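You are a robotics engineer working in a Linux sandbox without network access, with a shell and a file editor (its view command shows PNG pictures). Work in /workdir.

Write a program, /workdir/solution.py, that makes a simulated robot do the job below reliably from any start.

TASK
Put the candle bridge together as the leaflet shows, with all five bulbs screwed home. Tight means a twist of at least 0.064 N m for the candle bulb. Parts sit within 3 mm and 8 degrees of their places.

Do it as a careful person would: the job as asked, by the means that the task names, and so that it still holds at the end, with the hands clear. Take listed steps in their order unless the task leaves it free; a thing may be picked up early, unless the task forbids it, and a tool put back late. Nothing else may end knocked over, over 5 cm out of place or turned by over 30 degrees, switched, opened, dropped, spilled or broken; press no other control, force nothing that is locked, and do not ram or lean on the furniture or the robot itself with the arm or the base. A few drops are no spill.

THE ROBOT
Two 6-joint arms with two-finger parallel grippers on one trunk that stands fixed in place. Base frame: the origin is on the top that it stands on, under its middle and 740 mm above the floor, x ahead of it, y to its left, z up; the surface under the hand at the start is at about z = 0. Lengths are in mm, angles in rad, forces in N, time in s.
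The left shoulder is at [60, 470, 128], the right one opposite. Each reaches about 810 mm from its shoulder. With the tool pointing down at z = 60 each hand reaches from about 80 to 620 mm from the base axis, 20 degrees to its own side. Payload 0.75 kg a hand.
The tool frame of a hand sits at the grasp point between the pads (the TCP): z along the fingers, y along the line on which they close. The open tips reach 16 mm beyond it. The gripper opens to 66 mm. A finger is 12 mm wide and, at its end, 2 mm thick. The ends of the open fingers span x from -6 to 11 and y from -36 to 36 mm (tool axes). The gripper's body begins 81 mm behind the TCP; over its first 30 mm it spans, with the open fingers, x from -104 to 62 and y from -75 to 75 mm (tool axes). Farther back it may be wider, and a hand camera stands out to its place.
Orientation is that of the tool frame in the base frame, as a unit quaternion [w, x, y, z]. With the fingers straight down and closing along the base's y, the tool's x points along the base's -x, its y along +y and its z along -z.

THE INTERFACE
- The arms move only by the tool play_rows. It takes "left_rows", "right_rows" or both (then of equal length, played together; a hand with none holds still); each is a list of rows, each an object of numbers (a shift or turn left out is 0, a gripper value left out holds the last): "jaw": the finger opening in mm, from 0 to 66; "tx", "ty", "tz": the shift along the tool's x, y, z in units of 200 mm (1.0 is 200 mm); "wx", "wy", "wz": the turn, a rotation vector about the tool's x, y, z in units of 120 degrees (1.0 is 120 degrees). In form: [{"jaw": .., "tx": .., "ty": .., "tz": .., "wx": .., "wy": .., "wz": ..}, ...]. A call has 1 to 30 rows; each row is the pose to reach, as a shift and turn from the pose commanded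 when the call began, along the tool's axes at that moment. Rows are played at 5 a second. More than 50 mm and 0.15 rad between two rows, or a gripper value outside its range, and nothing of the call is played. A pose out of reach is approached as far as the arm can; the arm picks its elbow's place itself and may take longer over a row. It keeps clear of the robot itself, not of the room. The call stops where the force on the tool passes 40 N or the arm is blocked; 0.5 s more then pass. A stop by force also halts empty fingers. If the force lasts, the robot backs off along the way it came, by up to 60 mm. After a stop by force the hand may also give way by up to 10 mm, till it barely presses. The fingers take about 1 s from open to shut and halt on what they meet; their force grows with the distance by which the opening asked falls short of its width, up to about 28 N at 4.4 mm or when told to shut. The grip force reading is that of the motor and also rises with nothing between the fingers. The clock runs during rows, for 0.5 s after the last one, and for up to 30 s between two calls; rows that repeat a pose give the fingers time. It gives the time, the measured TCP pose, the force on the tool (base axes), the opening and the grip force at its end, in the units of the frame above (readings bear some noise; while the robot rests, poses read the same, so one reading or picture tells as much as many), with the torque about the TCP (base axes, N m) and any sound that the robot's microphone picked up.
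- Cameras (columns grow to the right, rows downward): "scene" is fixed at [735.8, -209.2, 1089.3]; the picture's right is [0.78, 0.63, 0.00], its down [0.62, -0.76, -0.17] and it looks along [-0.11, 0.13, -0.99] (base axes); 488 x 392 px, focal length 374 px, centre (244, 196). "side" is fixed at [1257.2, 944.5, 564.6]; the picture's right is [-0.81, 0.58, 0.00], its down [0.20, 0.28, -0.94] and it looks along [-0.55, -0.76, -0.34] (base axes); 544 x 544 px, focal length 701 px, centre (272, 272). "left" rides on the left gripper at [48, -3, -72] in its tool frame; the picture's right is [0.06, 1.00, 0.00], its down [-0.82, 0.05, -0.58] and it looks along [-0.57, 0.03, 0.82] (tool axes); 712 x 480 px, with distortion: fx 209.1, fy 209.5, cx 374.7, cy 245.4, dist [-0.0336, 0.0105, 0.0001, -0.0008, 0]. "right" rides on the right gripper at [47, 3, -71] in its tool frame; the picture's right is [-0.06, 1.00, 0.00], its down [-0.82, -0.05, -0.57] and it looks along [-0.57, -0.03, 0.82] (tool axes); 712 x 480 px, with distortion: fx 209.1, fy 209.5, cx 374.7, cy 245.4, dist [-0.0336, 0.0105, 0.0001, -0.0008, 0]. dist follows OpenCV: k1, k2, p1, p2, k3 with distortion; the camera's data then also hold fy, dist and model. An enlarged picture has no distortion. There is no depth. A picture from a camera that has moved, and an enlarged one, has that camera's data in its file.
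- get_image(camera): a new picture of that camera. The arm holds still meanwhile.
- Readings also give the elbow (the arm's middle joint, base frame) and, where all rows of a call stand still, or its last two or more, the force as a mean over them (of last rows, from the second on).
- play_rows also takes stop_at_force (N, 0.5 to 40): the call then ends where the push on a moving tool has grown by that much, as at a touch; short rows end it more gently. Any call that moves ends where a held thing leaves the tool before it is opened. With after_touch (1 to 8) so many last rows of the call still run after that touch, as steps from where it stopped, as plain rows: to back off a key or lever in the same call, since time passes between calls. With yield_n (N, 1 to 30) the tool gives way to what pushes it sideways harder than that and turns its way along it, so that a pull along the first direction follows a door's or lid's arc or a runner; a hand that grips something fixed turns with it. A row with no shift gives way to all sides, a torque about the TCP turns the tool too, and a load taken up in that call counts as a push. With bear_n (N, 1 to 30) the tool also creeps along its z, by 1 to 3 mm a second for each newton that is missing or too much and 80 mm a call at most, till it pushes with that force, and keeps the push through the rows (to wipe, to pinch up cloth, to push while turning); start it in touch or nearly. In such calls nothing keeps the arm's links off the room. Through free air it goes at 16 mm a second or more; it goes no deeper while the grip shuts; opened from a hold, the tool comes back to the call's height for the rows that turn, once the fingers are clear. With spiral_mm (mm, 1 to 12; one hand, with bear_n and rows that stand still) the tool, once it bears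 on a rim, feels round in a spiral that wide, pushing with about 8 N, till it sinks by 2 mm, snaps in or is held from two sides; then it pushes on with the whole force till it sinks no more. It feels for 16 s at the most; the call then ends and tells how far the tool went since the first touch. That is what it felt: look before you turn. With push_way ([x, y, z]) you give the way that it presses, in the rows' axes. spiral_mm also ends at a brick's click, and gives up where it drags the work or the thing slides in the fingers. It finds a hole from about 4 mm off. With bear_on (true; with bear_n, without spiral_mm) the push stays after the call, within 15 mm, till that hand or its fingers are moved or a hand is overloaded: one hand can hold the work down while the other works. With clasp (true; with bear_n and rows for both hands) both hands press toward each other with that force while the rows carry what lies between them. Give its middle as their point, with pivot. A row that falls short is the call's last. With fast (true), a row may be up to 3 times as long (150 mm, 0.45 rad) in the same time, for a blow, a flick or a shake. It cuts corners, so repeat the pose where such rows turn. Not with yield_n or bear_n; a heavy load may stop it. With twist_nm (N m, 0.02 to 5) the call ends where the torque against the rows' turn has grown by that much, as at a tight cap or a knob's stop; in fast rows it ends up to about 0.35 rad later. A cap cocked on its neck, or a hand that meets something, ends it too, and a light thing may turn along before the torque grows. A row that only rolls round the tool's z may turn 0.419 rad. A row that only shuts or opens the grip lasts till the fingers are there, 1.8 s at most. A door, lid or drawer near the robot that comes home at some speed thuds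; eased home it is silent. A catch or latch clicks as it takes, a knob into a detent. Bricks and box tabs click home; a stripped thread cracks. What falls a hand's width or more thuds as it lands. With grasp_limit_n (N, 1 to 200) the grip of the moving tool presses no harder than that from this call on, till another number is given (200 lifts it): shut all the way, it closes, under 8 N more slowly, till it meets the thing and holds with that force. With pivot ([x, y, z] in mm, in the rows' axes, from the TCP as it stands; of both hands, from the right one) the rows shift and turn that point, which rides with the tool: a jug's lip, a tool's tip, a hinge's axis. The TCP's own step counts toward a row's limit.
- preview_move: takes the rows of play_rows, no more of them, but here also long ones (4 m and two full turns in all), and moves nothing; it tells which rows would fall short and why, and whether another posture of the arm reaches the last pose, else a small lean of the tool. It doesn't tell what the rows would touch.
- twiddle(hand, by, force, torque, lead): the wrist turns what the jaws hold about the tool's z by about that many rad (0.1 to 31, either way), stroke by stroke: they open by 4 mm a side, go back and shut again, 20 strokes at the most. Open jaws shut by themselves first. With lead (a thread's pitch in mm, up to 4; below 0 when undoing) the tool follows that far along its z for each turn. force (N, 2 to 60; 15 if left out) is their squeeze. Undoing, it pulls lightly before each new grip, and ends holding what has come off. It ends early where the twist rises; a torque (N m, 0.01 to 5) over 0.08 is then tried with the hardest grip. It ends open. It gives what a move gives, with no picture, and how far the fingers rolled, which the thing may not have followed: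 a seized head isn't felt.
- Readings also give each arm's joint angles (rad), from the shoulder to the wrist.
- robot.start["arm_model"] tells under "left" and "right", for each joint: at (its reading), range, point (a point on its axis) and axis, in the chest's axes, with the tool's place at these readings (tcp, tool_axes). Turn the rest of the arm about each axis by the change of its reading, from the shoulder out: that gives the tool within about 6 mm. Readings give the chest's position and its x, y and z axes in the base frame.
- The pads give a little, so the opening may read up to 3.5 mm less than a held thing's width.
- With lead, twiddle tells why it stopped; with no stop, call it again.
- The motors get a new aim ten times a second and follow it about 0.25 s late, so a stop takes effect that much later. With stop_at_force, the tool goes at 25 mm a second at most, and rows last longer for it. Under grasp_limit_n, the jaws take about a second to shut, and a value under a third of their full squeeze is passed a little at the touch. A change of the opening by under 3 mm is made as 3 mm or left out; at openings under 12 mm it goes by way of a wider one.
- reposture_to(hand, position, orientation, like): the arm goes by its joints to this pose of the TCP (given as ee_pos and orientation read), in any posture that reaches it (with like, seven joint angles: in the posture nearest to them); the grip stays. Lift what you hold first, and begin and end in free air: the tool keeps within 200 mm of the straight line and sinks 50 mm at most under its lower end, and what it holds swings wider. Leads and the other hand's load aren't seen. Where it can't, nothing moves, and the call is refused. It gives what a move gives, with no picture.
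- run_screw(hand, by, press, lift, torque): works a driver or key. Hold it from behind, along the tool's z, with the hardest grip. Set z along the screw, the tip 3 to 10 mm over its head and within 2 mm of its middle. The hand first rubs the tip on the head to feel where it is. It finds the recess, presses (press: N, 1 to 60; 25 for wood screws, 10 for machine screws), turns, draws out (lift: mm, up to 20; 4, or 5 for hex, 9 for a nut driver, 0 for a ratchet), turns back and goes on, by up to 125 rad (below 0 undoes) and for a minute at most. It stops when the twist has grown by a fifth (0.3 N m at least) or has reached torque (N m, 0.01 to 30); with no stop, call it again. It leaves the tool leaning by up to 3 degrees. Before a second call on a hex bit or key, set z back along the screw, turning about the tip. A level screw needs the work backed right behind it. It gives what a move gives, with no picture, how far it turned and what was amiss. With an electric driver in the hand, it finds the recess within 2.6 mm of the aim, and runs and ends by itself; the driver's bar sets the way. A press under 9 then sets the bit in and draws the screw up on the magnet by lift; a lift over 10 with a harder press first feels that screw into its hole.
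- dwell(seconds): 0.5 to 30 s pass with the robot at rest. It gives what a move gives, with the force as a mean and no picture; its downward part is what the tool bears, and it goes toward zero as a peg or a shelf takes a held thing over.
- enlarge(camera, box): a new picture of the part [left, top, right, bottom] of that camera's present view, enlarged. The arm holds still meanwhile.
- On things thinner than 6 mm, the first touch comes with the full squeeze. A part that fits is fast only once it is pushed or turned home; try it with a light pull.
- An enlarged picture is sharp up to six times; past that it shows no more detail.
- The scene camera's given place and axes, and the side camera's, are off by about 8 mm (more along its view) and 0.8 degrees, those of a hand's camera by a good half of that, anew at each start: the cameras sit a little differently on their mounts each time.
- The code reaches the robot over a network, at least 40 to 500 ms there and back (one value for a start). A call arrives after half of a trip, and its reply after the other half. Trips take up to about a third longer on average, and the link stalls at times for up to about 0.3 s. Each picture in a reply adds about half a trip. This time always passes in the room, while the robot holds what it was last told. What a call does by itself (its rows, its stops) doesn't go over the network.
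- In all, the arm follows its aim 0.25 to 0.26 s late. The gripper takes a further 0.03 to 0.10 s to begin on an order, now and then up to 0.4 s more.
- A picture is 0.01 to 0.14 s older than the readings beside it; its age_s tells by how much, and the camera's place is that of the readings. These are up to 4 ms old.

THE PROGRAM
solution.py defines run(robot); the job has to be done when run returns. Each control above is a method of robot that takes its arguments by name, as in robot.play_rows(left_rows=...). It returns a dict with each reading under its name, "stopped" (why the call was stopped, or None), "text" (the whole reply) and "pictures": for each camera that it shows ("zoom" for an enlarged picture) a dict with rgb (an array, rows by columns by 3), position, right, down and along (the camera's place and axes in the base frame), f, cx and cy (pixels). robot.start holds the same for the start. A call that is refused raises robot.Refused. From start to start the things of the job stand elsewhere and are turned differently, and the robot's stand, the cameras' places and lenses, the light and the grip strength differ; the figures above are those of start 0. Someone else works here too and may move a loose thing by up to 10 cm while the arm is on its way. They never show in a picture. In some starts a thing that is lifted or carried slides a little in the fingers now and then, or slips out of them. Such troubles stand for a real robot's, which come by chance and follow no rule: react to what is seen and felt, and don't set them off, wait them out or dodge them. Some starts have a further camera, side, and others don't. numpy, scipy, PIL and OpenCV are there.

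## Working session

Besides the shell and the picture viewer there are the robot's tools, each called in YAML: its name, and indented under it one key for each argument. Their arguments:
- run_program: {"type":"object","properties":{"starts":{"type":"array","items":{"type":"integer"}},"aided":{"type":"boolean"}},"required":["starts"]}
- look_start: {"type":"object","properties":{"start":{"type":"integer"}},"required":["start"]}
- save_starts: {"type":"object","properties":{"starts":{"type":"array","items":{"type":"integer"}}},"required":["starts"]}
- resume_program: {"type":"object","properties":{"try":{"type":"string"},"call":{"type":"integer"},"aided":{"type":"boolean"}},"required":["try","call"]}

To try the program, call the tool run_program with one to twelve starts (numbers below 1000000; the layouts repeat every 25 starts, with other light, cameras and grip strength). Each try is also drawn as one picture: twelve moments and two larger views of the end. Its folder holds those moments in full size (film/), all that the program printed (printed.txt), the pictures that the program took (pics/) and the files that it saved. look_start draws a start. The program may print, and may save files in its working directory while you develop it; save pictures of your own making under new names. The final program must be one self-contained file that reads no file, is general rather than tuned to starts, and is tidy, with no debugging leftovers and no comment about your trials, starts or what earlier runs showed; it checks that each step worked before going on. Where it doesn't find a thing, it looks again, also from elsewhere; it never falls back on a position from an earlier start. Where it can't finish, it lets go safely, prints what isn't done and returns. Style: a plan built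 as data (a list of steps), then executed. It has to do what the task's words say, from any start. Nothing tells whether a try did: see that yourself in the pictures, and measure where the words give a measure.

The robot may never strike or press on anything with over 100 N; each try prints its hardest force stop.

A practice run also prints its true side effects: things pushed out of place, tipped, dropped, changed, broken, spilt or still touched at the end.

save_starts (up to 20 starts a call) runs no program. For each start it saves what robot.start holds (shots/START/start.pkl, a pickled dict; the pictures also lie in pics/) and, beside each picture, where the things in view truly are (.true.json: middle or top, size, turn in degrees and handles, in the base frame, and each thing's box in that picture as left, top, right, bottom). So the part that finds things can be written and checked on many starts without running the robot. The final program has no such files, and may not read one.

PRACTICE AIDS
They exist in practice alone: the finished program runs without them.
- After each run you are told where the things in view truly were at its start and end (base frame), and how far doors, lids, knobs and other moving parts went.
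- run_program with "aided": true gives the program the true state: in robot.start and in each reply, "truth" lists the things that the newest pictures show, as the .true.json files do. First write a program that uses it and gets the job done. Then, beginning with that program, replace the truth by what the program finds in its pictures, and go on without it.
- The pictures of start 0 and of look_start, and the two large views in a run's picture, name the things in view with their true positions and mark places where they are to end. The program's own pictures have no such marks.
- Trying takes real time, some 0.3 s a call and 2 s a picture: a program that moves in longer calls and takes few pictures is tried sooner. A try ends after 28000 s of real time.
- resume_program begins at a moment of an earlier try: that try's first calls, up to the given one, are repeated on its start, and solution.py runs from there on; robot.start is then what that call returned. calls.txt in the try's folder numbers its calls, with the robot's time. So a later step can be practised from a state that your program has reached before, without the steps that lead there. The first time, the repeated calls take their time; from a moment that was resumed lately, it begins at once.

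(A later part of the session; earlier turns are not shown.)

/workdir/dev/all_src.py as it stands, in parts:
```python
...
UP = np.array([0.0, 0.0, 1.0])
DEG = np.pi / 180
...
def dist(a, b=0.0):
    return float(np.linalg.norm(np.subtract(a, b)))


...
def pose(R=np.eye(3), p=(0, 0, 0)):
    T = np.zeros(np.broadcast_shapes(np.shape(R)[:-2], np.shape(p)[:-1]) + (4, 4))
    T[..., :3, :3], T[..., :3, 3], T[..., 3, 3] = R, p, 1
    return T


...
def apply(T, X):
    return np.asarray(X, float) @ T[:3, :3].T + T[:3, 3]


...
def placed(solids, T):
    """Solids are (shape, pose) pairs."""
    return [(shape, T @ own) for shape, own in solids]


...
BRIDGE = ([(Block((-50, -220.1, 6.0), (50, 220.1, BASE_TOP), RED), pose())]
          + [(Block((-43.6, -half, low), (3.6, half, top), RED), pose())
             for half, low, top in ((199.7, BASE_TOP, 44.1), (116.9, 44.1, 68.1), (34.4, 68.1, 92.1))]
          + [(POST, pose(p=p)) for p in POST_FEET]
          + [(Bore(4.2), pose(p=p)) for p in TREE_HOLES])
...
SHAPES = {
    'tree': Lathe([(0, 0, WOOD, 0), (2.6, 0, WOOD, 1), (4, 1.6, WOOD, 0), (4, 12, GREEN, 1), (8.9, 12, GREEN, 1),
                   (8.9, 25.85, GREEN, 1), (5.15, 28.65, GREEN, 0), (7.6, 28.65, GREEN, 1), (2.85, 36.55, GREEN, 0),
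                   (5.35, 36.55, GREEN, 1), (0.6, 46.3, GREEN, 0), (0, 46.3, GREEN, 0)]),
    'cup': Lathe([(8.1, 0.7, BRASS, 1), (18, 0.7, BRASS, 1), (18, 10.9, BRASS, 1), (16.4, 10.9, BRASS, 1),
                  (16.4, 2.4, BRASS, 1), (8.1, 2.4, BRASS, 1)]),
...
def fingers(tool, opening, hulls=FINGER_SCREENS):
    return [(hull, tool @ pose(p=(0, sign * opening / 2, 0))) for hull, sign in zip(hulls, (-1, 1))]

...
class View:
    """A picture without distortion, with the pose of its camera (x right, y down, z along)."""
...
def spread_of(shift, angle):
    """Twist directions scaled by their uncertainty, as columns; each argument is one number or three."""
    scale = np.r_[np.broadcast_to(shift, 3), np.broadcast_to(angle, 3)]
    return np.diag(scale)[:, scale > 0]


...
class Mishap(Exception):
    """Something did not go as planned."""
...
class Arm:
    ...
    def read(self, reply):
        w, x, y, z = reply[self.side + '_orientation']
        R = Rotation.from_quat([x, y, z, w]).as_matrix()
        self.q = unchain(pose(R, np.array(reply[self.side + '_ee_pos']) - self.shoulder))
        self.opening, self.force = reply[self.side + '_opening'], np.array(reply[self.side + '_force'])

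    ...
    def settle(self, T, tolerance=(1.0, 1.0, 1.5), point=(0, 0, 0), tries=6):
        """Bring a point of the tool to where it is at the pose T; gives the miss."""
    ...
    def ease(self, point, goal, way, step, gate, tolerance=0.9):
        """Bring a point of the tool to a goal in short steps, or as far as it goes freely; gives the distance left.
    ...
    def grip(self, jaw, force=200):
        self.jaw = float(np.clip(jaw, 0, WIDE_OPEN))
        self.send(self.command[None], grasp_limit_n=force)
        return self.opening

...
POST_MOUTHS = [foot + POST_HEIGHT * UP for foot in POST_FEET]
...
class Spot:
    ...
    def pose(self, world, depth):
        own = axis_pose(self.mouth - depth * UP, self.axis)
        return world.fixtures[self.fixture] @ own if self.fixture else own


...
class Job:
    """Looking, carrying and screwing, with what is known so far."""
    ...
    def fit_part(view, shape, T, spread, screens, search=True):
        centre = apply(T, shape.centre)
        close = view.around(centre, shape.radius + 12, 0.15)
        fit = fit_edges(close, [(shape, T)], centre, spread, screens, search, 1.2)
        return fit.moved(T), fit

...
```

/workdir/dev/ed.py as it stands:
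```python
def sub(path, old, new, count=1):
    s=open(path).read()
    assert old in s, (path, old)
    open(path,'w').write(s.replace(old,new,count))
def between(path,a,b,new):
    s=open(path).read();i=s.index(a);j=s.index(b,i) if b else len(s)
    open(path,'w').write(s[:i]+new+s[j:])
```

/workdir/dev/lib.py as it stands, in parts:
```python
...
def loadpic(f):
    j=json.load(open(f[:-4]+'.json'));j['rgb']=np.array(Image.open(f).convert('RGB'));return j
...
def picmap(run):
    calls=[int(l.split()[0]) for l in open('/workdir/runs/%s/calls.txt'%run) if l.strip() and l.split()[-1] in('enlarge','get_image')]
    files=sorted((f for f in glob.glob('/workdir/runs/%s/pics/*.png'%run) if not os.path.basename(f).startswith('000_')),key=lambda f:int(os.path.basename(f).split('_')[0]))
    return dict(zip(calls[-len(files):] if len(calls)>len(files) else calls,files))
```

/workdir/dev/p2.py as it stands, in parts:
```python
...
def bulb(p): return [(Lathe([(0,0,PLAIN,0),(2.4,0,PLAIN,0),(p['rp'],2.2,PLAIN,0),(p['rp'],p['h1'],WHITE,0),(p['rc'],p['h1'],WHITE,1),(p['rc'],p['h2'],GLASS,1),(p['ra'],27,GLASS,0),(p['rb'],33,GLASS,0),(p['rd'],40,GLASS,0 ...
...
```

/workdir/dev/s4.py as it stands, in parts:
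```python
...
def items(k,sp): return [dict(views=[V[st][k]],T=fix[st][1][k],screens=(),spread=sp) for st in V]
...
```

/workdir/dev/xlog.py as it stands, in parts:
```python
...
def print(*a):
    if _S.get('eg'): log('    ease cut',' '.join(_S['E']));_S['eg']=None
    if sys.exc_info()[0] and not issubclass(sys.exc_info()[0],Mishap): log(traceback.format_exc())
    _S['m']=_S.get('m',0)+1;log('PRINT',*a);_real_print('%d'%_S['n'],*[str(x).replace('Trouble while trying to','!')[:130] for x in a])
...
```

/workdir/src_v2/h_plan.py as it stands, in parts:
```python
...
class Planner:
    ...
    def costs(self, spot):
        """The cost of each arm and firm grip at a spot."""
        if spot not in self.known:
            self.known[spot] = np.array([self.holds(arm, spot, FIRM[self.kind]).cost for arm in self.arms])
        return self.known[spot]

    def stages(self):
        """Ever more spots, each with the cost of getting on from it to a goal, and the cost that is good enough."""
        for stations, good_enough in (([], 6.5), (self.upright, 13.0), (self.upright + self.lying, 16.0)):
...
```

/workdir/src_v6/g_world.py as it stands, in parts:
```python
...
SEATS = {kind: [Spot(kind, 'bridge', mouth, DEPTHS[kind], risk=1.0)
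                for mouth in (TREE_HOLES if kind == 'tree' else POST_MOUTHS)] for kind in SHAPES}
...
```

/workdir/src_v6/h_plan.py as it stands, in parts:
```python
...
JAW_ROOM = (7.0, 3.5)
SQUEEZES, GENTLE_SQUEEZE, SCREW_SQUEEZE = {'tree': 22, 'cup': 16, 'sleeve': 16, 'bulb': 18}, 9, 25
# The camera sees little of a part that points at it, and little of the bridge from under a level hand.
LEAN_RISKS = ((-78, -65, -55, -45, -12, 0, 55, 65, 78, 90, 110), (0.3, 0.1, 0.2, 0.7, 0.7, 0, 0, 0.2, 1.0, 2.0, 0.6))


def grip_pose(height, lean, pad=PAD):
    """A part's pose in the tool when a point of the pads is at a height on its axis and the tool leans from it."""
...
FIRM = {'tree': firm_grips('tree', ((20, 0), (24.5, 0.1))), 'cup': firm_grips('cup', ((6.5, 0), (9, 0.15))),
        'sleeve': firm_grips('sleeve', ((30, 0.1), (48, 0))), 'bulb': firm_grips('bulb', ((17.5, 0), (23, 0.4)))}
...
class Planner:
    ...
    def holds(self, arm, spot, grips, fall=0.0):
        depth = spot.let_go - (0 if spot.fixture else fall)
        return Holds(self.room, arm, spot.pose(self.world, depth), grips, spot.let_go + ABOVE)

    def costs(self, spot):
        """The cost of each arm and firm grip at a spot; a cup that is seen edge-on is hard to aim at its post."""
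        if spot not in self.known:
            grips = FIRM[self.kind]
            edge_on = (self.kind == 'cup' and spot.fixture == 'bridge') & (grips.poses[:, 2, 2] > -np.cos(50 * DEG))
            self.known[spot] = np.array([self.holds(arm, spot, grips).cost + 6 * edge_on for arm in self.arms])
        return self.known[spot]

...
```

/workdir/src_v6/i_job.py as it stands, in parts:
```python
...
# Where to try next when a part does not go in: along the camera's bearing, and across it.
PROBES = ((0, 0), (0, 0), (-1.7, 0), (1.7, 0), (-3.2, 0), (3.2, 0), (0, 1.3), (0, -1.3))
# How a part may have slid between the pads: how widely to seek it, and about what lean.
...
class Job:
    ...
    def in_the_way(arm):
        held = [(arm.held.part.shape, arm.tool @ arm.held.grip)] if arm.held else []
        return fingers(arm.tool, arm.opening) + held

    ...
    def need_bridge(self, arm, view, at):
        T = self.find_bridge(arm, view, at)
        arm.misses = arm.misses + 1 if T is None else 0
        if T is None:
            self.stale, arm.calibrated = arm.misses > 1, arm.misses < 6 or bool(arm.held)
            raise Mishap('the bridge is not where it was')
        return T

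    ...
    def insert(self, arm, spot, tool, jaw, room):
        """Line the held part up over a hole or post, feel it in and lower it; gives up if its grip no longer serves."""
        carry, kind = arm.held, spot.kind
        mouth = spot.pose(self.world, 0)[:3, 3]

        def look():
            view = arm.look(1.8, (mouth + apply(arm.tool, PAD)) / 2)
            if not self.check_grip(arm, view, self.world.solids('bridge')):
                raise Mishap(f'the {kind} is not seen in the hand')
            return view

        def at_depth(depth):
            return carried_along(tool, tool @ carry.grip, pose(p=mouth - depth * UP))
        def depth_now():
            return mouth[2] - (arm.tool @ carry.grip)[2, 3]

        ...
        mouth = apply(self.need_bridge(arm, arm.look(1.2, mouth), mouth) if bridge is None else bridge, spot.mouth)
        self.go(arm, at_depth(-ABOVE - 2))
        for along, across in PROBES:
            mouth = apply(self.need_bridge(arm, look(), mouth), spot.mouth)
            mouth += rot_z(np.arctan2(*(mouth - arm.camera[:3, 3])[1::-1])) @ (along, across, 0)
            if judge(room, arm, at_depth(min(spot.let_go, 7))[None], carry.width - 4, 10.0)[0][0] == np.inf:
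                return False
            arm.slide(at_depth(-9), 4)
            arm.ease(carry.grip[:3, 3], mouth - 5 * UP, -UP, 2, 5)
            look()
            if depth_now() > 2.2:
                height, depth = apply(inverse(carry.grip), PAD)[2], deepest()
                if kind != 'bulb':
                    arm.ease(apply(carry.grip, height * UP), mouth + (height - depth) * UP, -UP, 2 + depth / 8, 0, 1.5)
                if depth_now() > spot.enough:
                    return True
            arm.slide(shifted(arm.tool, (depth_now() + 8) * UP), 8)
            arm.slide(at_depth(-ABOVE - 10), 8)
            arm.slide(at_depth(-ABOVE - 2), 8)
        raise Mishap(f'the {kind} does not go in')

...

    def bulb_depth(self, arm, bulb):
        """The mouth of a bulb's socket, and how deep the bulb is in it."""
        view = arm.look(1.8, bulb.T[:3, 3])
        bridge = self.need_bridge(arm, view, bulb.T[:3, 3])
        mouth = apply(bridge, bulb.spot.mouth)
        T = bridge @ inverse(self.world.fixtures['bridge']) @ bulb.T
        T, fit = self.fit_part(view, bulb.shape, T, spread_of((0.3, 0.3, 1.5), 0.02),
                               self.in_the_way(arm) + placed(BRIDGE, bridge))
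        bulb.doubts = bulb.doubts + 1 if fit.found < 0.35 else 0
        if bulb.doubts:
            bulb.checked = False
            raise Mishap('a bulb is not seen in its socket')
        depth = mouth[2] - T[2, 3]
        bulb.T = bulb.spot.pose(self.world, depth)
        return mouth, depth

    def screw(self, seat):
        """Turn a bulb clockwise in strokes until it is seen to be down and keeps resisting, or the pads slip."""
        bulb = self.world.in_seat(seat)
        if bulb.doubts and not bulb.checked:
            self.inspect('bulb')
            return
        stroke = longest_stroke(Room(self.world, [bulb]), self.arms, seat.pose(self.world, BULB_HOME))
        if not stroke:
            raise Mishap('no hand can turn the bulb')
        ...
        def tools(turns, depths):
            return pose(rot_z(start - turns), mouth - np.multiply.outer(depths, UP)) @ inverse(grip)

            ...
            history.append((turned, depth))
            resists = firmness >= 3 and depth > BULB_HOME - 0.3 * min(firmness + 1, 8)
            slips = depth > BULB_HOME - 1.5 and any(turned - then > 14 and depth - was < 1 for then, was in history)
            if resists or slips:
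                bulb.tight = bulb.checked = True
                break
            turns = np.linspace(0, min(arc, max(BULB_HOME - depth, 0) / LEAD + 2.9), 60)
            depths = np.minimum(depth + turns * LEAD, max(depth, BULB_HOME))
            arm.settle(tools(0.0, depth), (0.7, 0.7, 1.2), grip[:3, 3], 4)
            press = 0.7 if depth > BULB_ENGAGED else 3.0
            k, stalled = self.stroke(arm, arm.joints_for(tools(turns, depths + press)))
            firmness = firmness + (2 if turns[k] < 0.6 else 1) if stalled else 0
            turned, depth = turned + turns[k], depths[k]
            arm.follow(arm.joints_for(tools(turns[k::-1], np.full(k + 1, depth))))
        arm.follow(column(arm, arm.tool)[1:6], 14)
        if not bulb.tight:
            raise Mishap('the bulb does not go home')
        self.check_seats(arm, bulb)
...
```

View /workdir/m.png

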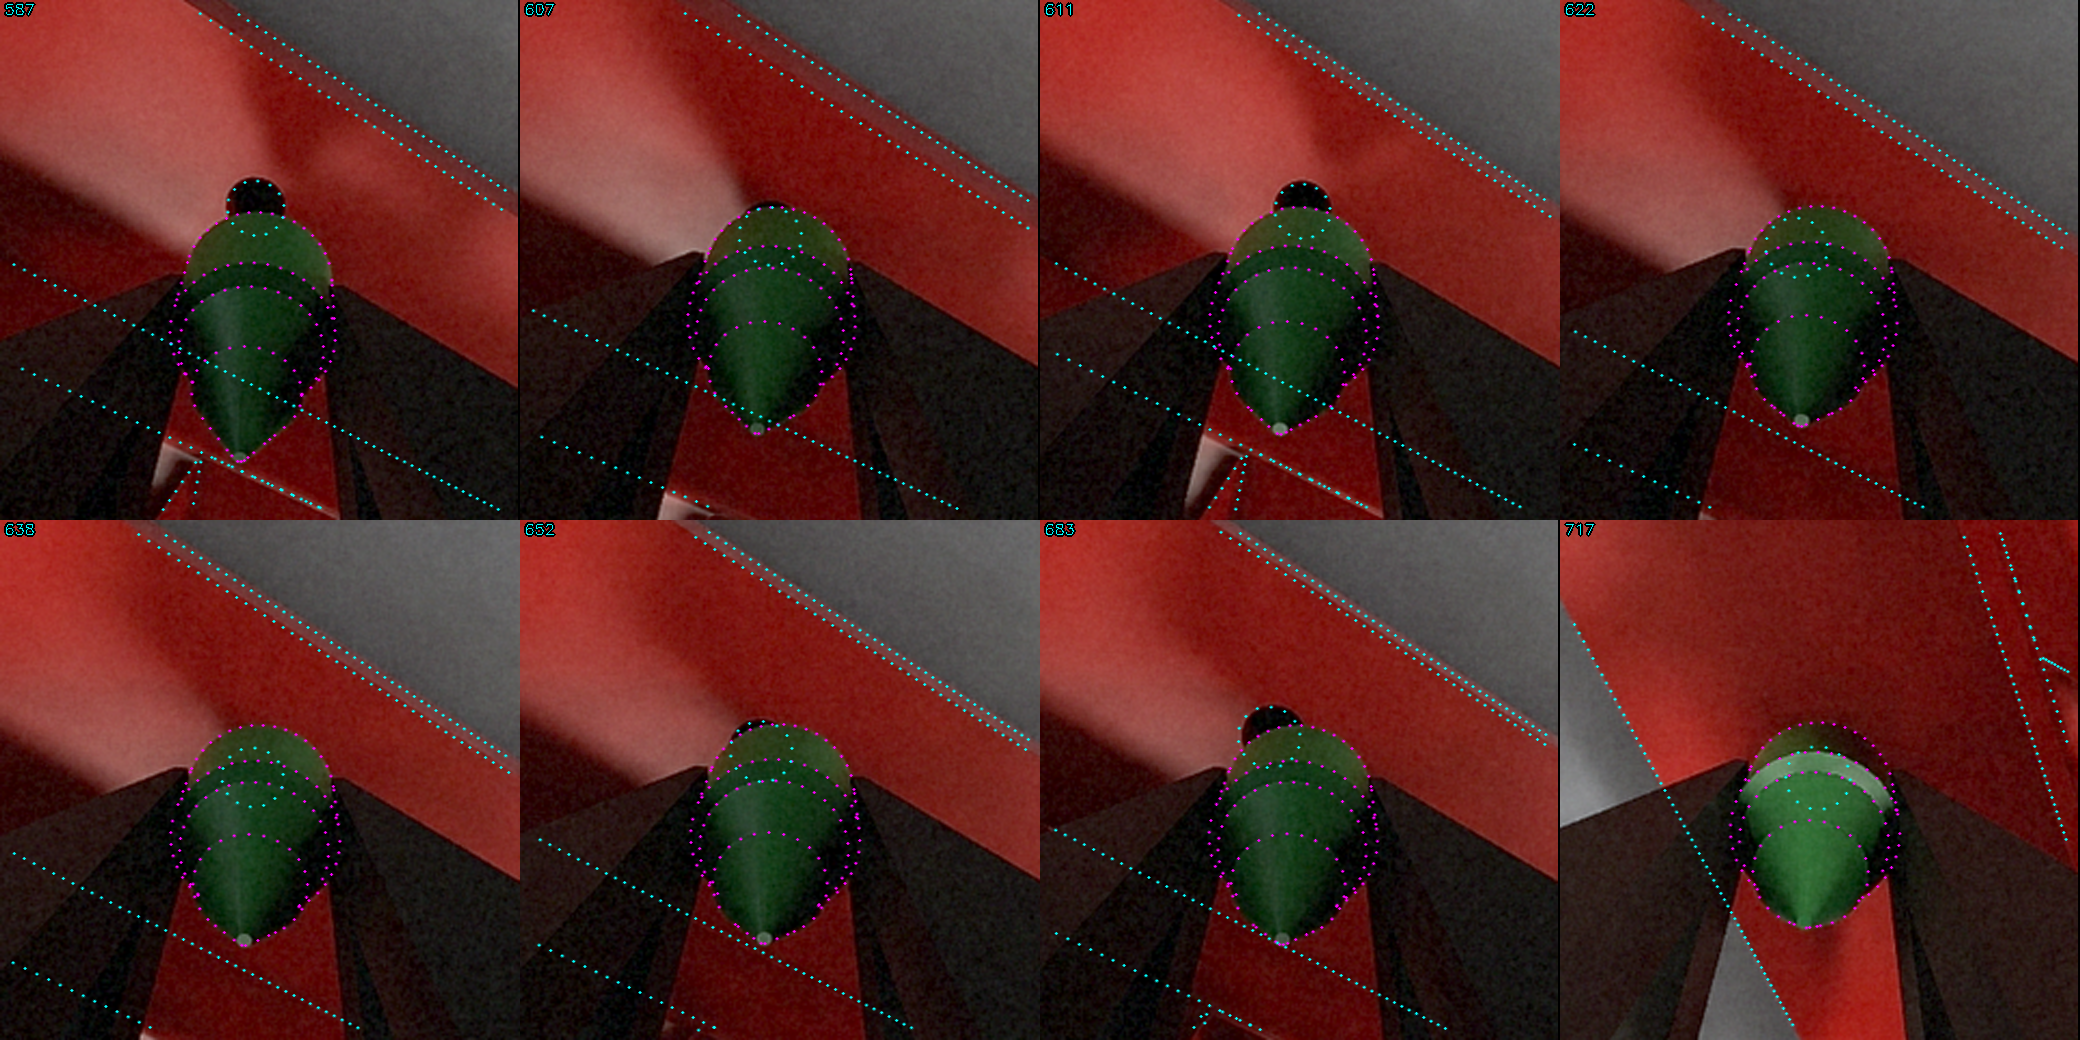

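```bash
cd /workdir/dev; cat ed.py; cat > t3.py <<'E'
"""bulb_depth views: tight against loose fits"""
from lib import *
for d in sorted(glob.glob('../runs/034_start*')):
    run=d.split('/')[-1];P=picmap(run);V=pickle.load(open(d+'/views.pkl','rb'));rows=[]
    for i,v in enumerate(V):
        if v['tag']!='bulb_depth': continue
        b=V[i-1]
        if b['tag']!='bridge' or b['n']!=v['n']: continue
        view=View(loadpic(P[v['n']])['rgb'],v['f'],v['middle'],v['T'],v['balance'])
        scr=fingers(b['tool'],b['opening'])+placed(BRIDGE,b['pose'])
        m=min((apply(b['pose'],p) for p in POST_MOUTHS),key=lambda p:dist(p,v['pose'][:3,3]))
        T,f=Job.fit_part(view,SHAPES['bulb'],v['prior'],spread_of((.3,.3,1.5),.02),scr)
        rows.append(f.found)
        if f.found<.66:
            o=[]
            for l in (.8,1.5):
                T2,f2=Job.fit_part(view,SHAPES['bulb'],v['prior'],spread_of((l,l,1.5),.02),scr);o+=['| f%.2f d%.1f'%(f2.found,m[2]-T2[2,3]),(T2[:2,3]-m[:2]).round(1)]
            print(run[9:],v['n'],'prior %.1f'%(m[2]-v['prior'][2,3]),'f%.2f d%.1f'%(f.found,m[2]-T[2,3]),*o)
    print(run,len(rows),np.percentile(rows,[0,10,50]))
E
python3 t3.py
```

```text
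def sub(path, old, new, count=1):
    s=open(path).read()
    assert old in s, (path, old)
    open(path,'w').write(s.replace(old,new,count))
def between(path,a,b,new):
    s=open(path).read();i=s.index(a);j=s.index(b,i) if b else len(s)
    open(path,'w').write(s[:i]+new+s[j:])
200 1136 prior 8.8 f0.66 d8.9 | f0.68 d8.6 [ 0.8 -1.5] | f0.71 d8.3 [ 0.9 -1.8]
200 1352 prior 9.5 f0.47 d11.6 | f0.83 d10.3 [-1.4 -0.8] | f0.82 d10.5 [-1.5 -0.8]
034_start200 43 [0.47 0.72 0.81]
201 1101 prior 6.1 f0.35 d6.6 | f0.83 d8.8 [-2.1 -0.8] | f0.83 d9.1 [-2.1 -0.8]
201 1113 prior 6.6 f0.43 d7.2 | f0.82 d10.1 [-2.2 -0.8] | f0.81 d10.5 [-2.2 -0.7]
201 1124 prior 7.2 f0.50 d12.0 | f0.83 d11.0 [-1.8 -0.8] | f0.83 d11.1 [-1.8 -0.8]
201 1134 prior 12.0 f0.42 d13.7 | f0.77 d12.2 [-3.1 -0.1] | f0.84 d11.8 [-2.3 -0.7]
034_start201 40 [0.35 0.74 0.82]
034_start202 41 [0.69 0.72 0.77]
034_start204 39 [0.69 0.72 0.79]
205 983 prior 4.9 f0.63 d4.6 | f0.64 d4.6 [ 0.1 -0.2] | f0.64 d4.6 [ 0.1 -0.3]
205 1019 prior 6.7 f0.65 d7.2 | f0.66 d7.2 [ 0.1 -0.5] | f0.67 d7.2 [ 0.2 -0.6]
205 1059 prior 8.6 f0.66 d8.9 | f0.67 d8.7 [ 0.4 -1.4] | f0.67 d8.6 [ 0.5 -1.7]
205 1107 prior 2.5 f0.35 d2.1 | f0.82 d5.0 [-1.9 -0.3] | f0.83 d5.4 [-2.  -0.3]
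205 1116 prior 3.7 f0.39 d3.9 | f0.81 d5.5 [-1.5 -0.6] | f0.80 d5.9 [-1.5 -0.5]
205 1128 prior 3.9 f0.35 d4.6 | f0.80 d7.1 [-1.7 -0.6] | f0.79 d7.2 [-1.7 -0.6]
205 1134 prior 3.9 f0.47 d6.2 | f0.80 d3.7 [-1.8 -1. ] | f0.80 d3.6 [-1.9 -1.1]
205 1137 prior 6.2 f0.37 d5.0 | f0.80 d7.6 [-1.9 -0.7] | f0.80 d7.8 [-2.  -0.7]
205 1146 prior 5.0 f0.35 d6.6 | f0.80 d8.6 [-2.1 -0.6] | f0.80 d8.8 [-2.1 -0.5]
205 1152 prior 5.0 f0.42 d9.2 | f0.78 d5.3 [-2.4 -1.2] | f0.78 d5.5 [-2.4 -1.1]
205 1155 prior 9.2 f0.41 d7.6 | f0.80 d9.7 [-1.9 -0.7] | f0.81 d9.9 [-2.  -0.6]
205 1164 prior 7.6 f0.40 d8.8 | f0.81 d11.0 [-2.1 -0.7] | f0.81 d11.2 [-2.1 -0.6]
205 1175 prior 8.8 f0.37 d8.9 | f0.79 d11.2 [-2.1 -0.7] | f0.80 d11.4 [-2.2 -0.6]
205 1182 prior 8.9 f0.37 d8.9 | f0.79 d11.4 [-2.1 -0.8] | f0.80 d11.7 [-2.2 -0.7]
034_start205 45 [0.35 0.37 0.74]
034_start206 46 [0.68 0.72 0.8 ]
207 1183 prior 6.5 f0.65 d7.2 | f0.67 d6.9 [-1.2  0. ] | f0.67 d6.8 [-1.5  0.1]
034_start207 41 [0.65 0.68 0.8 ]
034_start208 45 [0.72 0.72 0.8 ]
209 1133 prior 9.0 f0.65 d9.0 | f0.68 d8.5 [ 0.6 -1.3] | f0.69 d8.5 [ 0.7 -1.4]
034_start209 47 [0.65 0.67 0.78]
210 1141 prior 4.6 f0.57 d3.9 | f0.84 d7.4 [-1.8  0.8] | f0.83 d7.6 [-1.9  0.7]
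034_start210 38 [0.57 0.79 0.83]
211 1021 prior 5.8 f0.55 d3.6 | f0.73 d8.2 [-2.2  0.5] | f0.73 d8.7 [-2.3  0.5]
034_start211 39 [0.55 0.78 0.81]
034_start224 40 [0.66 0.7  0.81]
```

```bash
cd /workdir/dev; cat > t4.py <<'E'
"""bulb_depth at the last view of each bulb (home): tight fit with seen mouth against loose fit with reckoned mouth"""
from lib import *
rows=[]
for d in sorted(glob.glob('../runs/03[34]_start*')):
    run=d.split('/')[-1];P=picmap(run);V=pickle.load(open(d+'/views.pkl','rb'));last={}
    for i,v in enumerate(V):
        if v['tag']=='bulb_depth' and V[i-1]['tag']=='bridge' and V[i-1]['n']==v['n']:
            b=V[i-1];k=min(range(5),key=lambda k:dist(apply(b['pose'],POST_MOUTHS[k]),v['pose'][:3,3]));last[k]=(b,v)
    for k,(b,v) in last.items():
        view=View(loadpic(P[v['n']])['rgb'],v['f'],v['middle'],v['T'],v['balance'])
        scr=fingers(b['tool'],b['opening'])+placed(BRIDGE,b['pose']);m=apply(b['pose'],POST_MOUTHS[k])
        T,f=Job.fit_part(view,SHAPES['bulb'],v['prior'],spread_of((.3,.3,1.5),.02),scr)
        P0=pose(p=(m[0],m[1],POST_MOUTHS[k][2]-9.0))
        T2,f2=Job.fit_part(view,SHAPES['bulb'],P0,spread_of((1.2,1.2,1.5),.02),scr)
        rows.append([k,f.found,m[2]-T[2,3],f2.found,POST_MOUTHS[k][2]-T2[2,3],*(T[:2,3]-m[:2]),*(T2[:2,3]-m[:2])])
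rows=np.array(rows);g=rows[:,1]>.6
print(rows[g].mean(0),rows[g].std(0),rows[g].min(0),rows[g].max(0),sep='\n');print(rows[~g])
E
python3 t4.py
```

```text
[ 1.92  0.79  9.88  0.8   9.78  0.11 -0.21  0.11 -0.32]
[1.4  0.05 0.49 0.04 0.3  0.47 0.37 0.62 0.52]
[ 0.    0.65  8.55  0.68  8.87 -1.05 -1.38 -1.39 -2.24]
[ 4.    0.85 10.81  0.85 10.56  0.9   0.57  1.08  0.75]
[[ 4.    0.39 10.55  0.81  9.55  0.19  0.26 -1.46 -0.54]
 [ 4.    0.47 11.55  0.83 10.17  0.3   0.08 -1.48 -0.8 ]
 [ 3.    0.42 13.74  0.84  9.78 -0.46 -0.1  -2.28 -0.72]
 [ 3.    0.37  8.86  0.8  10.75 -2.   -1.96 -2.15 -0.65]]
```

```bash
cd /workdir/dev; sed -i 's/POST_MOUTHS\[k\]\[2\]-T2\[2,3\],/POST_MOUTHS[k][2]-T2[2,3],(POST_MOUTHS[k][2]+m[2])\/2-T2[2,3],/' t4.py; python3 t4.py; grep -n "snags" ../src/*.py; sed -n 1,40p ../src/a_geom.py
```

```text
[ 1.92  0.79  9.88  0.8   9.78  9.76  0.11 -0.21  0.11 -0.32]
[1.4  0.05 0.49 0.04 0.3  0.35 0.47 0.37 0.62 0.52]
[ 0.    0.65  8.55  0.68  8.87  9.03 -1.05 -1.38 -1.39 -2.24]
[ 4.    0.85 10.81  0.85 10.56 10.64  0.9   0.57  1.08  0.75]
[[ 4.    0.39 10.55  0.81  9.55  9.73  0.19  0.26 -1.46 -0.54]
 [ 4.    0.47 11.55  0.83 10.17 10.34  0.3   0.08 -1.48 -0.8 ]
 [ 3.    0.42 13.74  0.84  9.78 10.75 -0.46 -0.1  -2.28 -0.72]
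 [ 3.    0.37  8.86  0.8  10.75 11.29 -2.   -1.96 -2.15 -0.65]]
../src/g_world.py:38:    Phantoms were not there on a closer look, snags are grips that failed, and parts were brought to visited spots."""
../src/g_world.py:41:        self.fixtures, self.parts, self.phantoms, self.snags, self.visited = fixtures, [], [], [], []
../src/h_plan.py:40:        self.cells, heights, self.snags = world.terrain.cells, world.terrain.heights.copy(), world.snags
../src/h_plan.py:215:        for snag in room.snags:
../src/i_job.py:330:            self.world.snags.append(carry.tool)
"""Puts the candle bridge together in the leaflet's order: trees, drip cups, sleeves, and bulbs screwed home.

The scene camera finds the things roughly. Each arm learns the errors of its readings from views of the bridge, and
its own camera then guides every grip and every fitting. The plan at the end of this file is a list of steps, each
with a test of whether it is done; the first step that is not done is the one that is worked on.
"""
import itertools
from collections import Counter, namedtuple

import cv2
import numpy as np
from scipy.ndimage import gaussian_filter
from scipy.spatial import ConvexHull
from scipy.spatial.transform import Rotation

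cv2.setNumThreads(1)

# Lengths are in mm and angles in rad; a pose is a 4 x 4 matrix.
UP = np.array([0.0, 0.0, 1.0])
DEG = np.pi / 180


# ---------------------------------------------------------------- geometry

def unit(v):
    v = np.asarray(v, float)
    return v / (np.linalg.norm(v, axis=-1, keepdims=True) + 1e-12)


def dist(a, b=0.0):
    return float(np.linalg.norm(np.subtract(a, b)))


def angle_between(a, b):
    return float(np.arccos(np.clip(unit(a) @ unit(b), -1, 1)))


def turn(vector):
    return cv2.Rodrigues(np.asarray(vector, float).reshape(3, 1))[0]
```

```bash
cd /workdir/src; python3 - <<'E'
exec(open('../dev/ed.py').read())
f='i_job.py'
sub(f,"PROBES = ((0, 0), (0, 0), (-1.7, 0), (1.7, 0), (-3.2, 0), (3.2, 0), (0, 1.3), (0, -1.3))",
      "PROBES = ((0, 0), (-1.4, 0), (0, 0), (-2.9, 0), (-1.2, 1.4), (-1.2, -1.4), (1.6, 0), (-4.3, 0))")
sub(f,"""            arm.ease(carry.grip[:3, 3], mouth - 5 * UP, -UP, 2, 5)
            look()
            if depth_now() > 2.2:
""","""            arm.ease(carry.grip[:3, 3], mouth - 5 * UP, -UP, 2, 6)
            look()
            if 0.9 < depth_now() < 3:
                mouth[:2] = (arm.tool @ carry.grip)[:2, 3]
                arm.ease(carry.grip[:3, 3], mouth - 5 * UP, -UP, 2, 0, 1.5)
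                look()
            if depth_now() > 2.2:
""")
sub(f,"""        raise Mishap(f'the {kind} does not go in')""","""        self.world.snags.append(tool)
        raise Mishap(f'the {kind} does not go in')""")
sub(f,'''        """Line the held part up over a hole or post, feel it in and lower it; gives up if its grip no longer serves."""
''','''        """Line the held part up over a hole or post, feel it in and lower it; gives up if its grip no longer serves.

        A part that only just dips has met the rim's slope, and is pushed on from where that has led it."""
''')
between(f,"    def bulb_depth(self, arm, bulb):","    def screw(self, seat):",'''    def bulb_depth(self, arm, bulb):
        """The mouth of a bulb's socket, on the bulb's own axis, and how deep the bulb is in it."""
        view = arm.look(1.8, bulb.T[:3, 3])
        bridge = self.need_bridge(arm, view, bulb.T[:3, 3])
        mouth = (apply(bridge, bulb.spot.mouth) + bulb.spot.pose(self.world, 0)[:3, 3]) / 2
        T, fit = self.fit_part(view, bulb.shape, pose(p=(*mouth[:2], bulb.T[2, 3])), spread_of((1.2, 1.2, 1.5), 0.02),
                               self.in_the_way(arm) + placed(BRIDGE, bridge))
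        bulb.doubts = bulb.doubts + 1 if fit.found < 0.45 else 0
        if bulb.doubts:
            bulb.checked = False
            raise Mishap('a bulb is not seen in its socket')
        depth = mouth[2] - T[2, 3]
        bulb.T = bulb.spot.pose(self.world, depth)
        return T[:3, 3] + depth * UP, depth

''')
sub(f,"""            arm.settle(tools(0.0, depth), (0.7, 0.7, 1.2), grip[:3, 3], 4)
""","""            if dist(arm.settle(tools(0.0, depth), (0.7, 0.7, 1.2), grip[:3, 3], 4)) > 4:
                continue
""")
f='h_plan.py'
sub(f,"SQUEEZES, GENTLE_SQUEEZE, SCREW_SQUEEZE = {'tree': 22,","SQUEEZES, GENTLE_SQUEEZE, SCREW_SQUEEZE = {'tree': 27,")
sub(f,"""(0.3, 0.1, 0.2, 0.7, 0.7, 0, 0, 0.2, 1.0, 2.0, 0.6))
""","""(0.3, 0.1, 0.2, 0.7, 0.7, 0, 0, 0.2, 1.0, 2.0, 0.6))
# A cup or a tree's hole that is seen edge-on is hard to aim with.
EDGE_ON_RISKS = {'tree': 1.2, 'cup': 6.0, 'sleeve': 0.0, 'bulb': 0.0}
""")
between(f,'''        """The cost of each arm and firm grip at a spot; a cup''',"        return self.known[spot]",'''        """The cost of each arm and firm grip at a spot."""
        if spot not in self.known:
            grips = FIRM[self.kind]
            edge_on = (spot in SEATS[self.kind]) & (grips.poses[:, 2, 2] > -np.cos(50 * DEG))
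            costs = np.array([self.holds(arm, spot, grips).cost for arm in self.arms])
            self.known[spot] = costs + EDGE_ON_RISKS[self.kind] * edge_on
''')
sub('g_world.py',"snags are grips that failed,","snags are tool poses that failed,")
E
grep -n "snags are" g_world.py | awk '{print length}'; cd ../dev; python3 lint.py; cat v1.py | head -30
```

```text
126
unused arg hides eye
unused arg outline eye
/g_world.py 38 123     Phantoms were not there on a closer look, snags are tool poses that failed, and parts were brought to visited spots."""
from lib import *
from g2 import Replay
for run in sys.argv[1:]:
    d='../runs/'+run;P=picmap(run);ns=[int(l.split()[0]) for l in open(d+'/calls.txt') if 'get_image' in l]
    r=Replay(P,ns[0]);r.start=pickle.load(open('../shots/%d/start.pkl'%(int(run.split('start')[1])%25),'rb'))
    job=Job(r);job.parked=set(job.arms);job.survey()
    print(run,[len(job.world.loose(k)) for k in COUNTS],job.world.fixtures['bridge'][:2,3])
    for k in ORDER:
        c=job.plan_carry(SEATS[k][ORDER[k][0]]);print('  ',k,c and (c.arm.side,round(c.cost,1),c.part.centre))
    print(len(unfinished(make_plan(job))))
```

```bash
cd /workdir/src; python3 - <<'E'
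exec(open('../dev/ed.py').read())
sub('g_world.py','''    Phantoms were not there on a closer look, snags are tool poses that failed, and parts were brought to visited spots."""''','''    Phantoms were not there on a closer look, snags are tool poses that failed; parts were brought to visited spots."""''')
E
cd ../dev; python3 lint.py; echo "ORDER={'tree':ORDER['tree']}" > xtrees.py; python3 v1.py 034_start206; python3 build.py xlog.py xtrees.py
```

```text
unused arg hides eye
unused arg outline eye
034_start206 [4, 5, 4, 5] [449.59 -12.92]
   tree ('left', np.float64(5.9), array([469.03, 277.89,  31.15]))
   cup ('right', np.float64(6.7), array([ 333.74, -332.54,   11.72]))
   sleeve ('right', np.float64(5.1), array([ 485.56, -241.35,   26.97]))
   bulb ('left', np.float64(4.1), array([629.17, 398.98,  28.05]))
30
2625 lines
```

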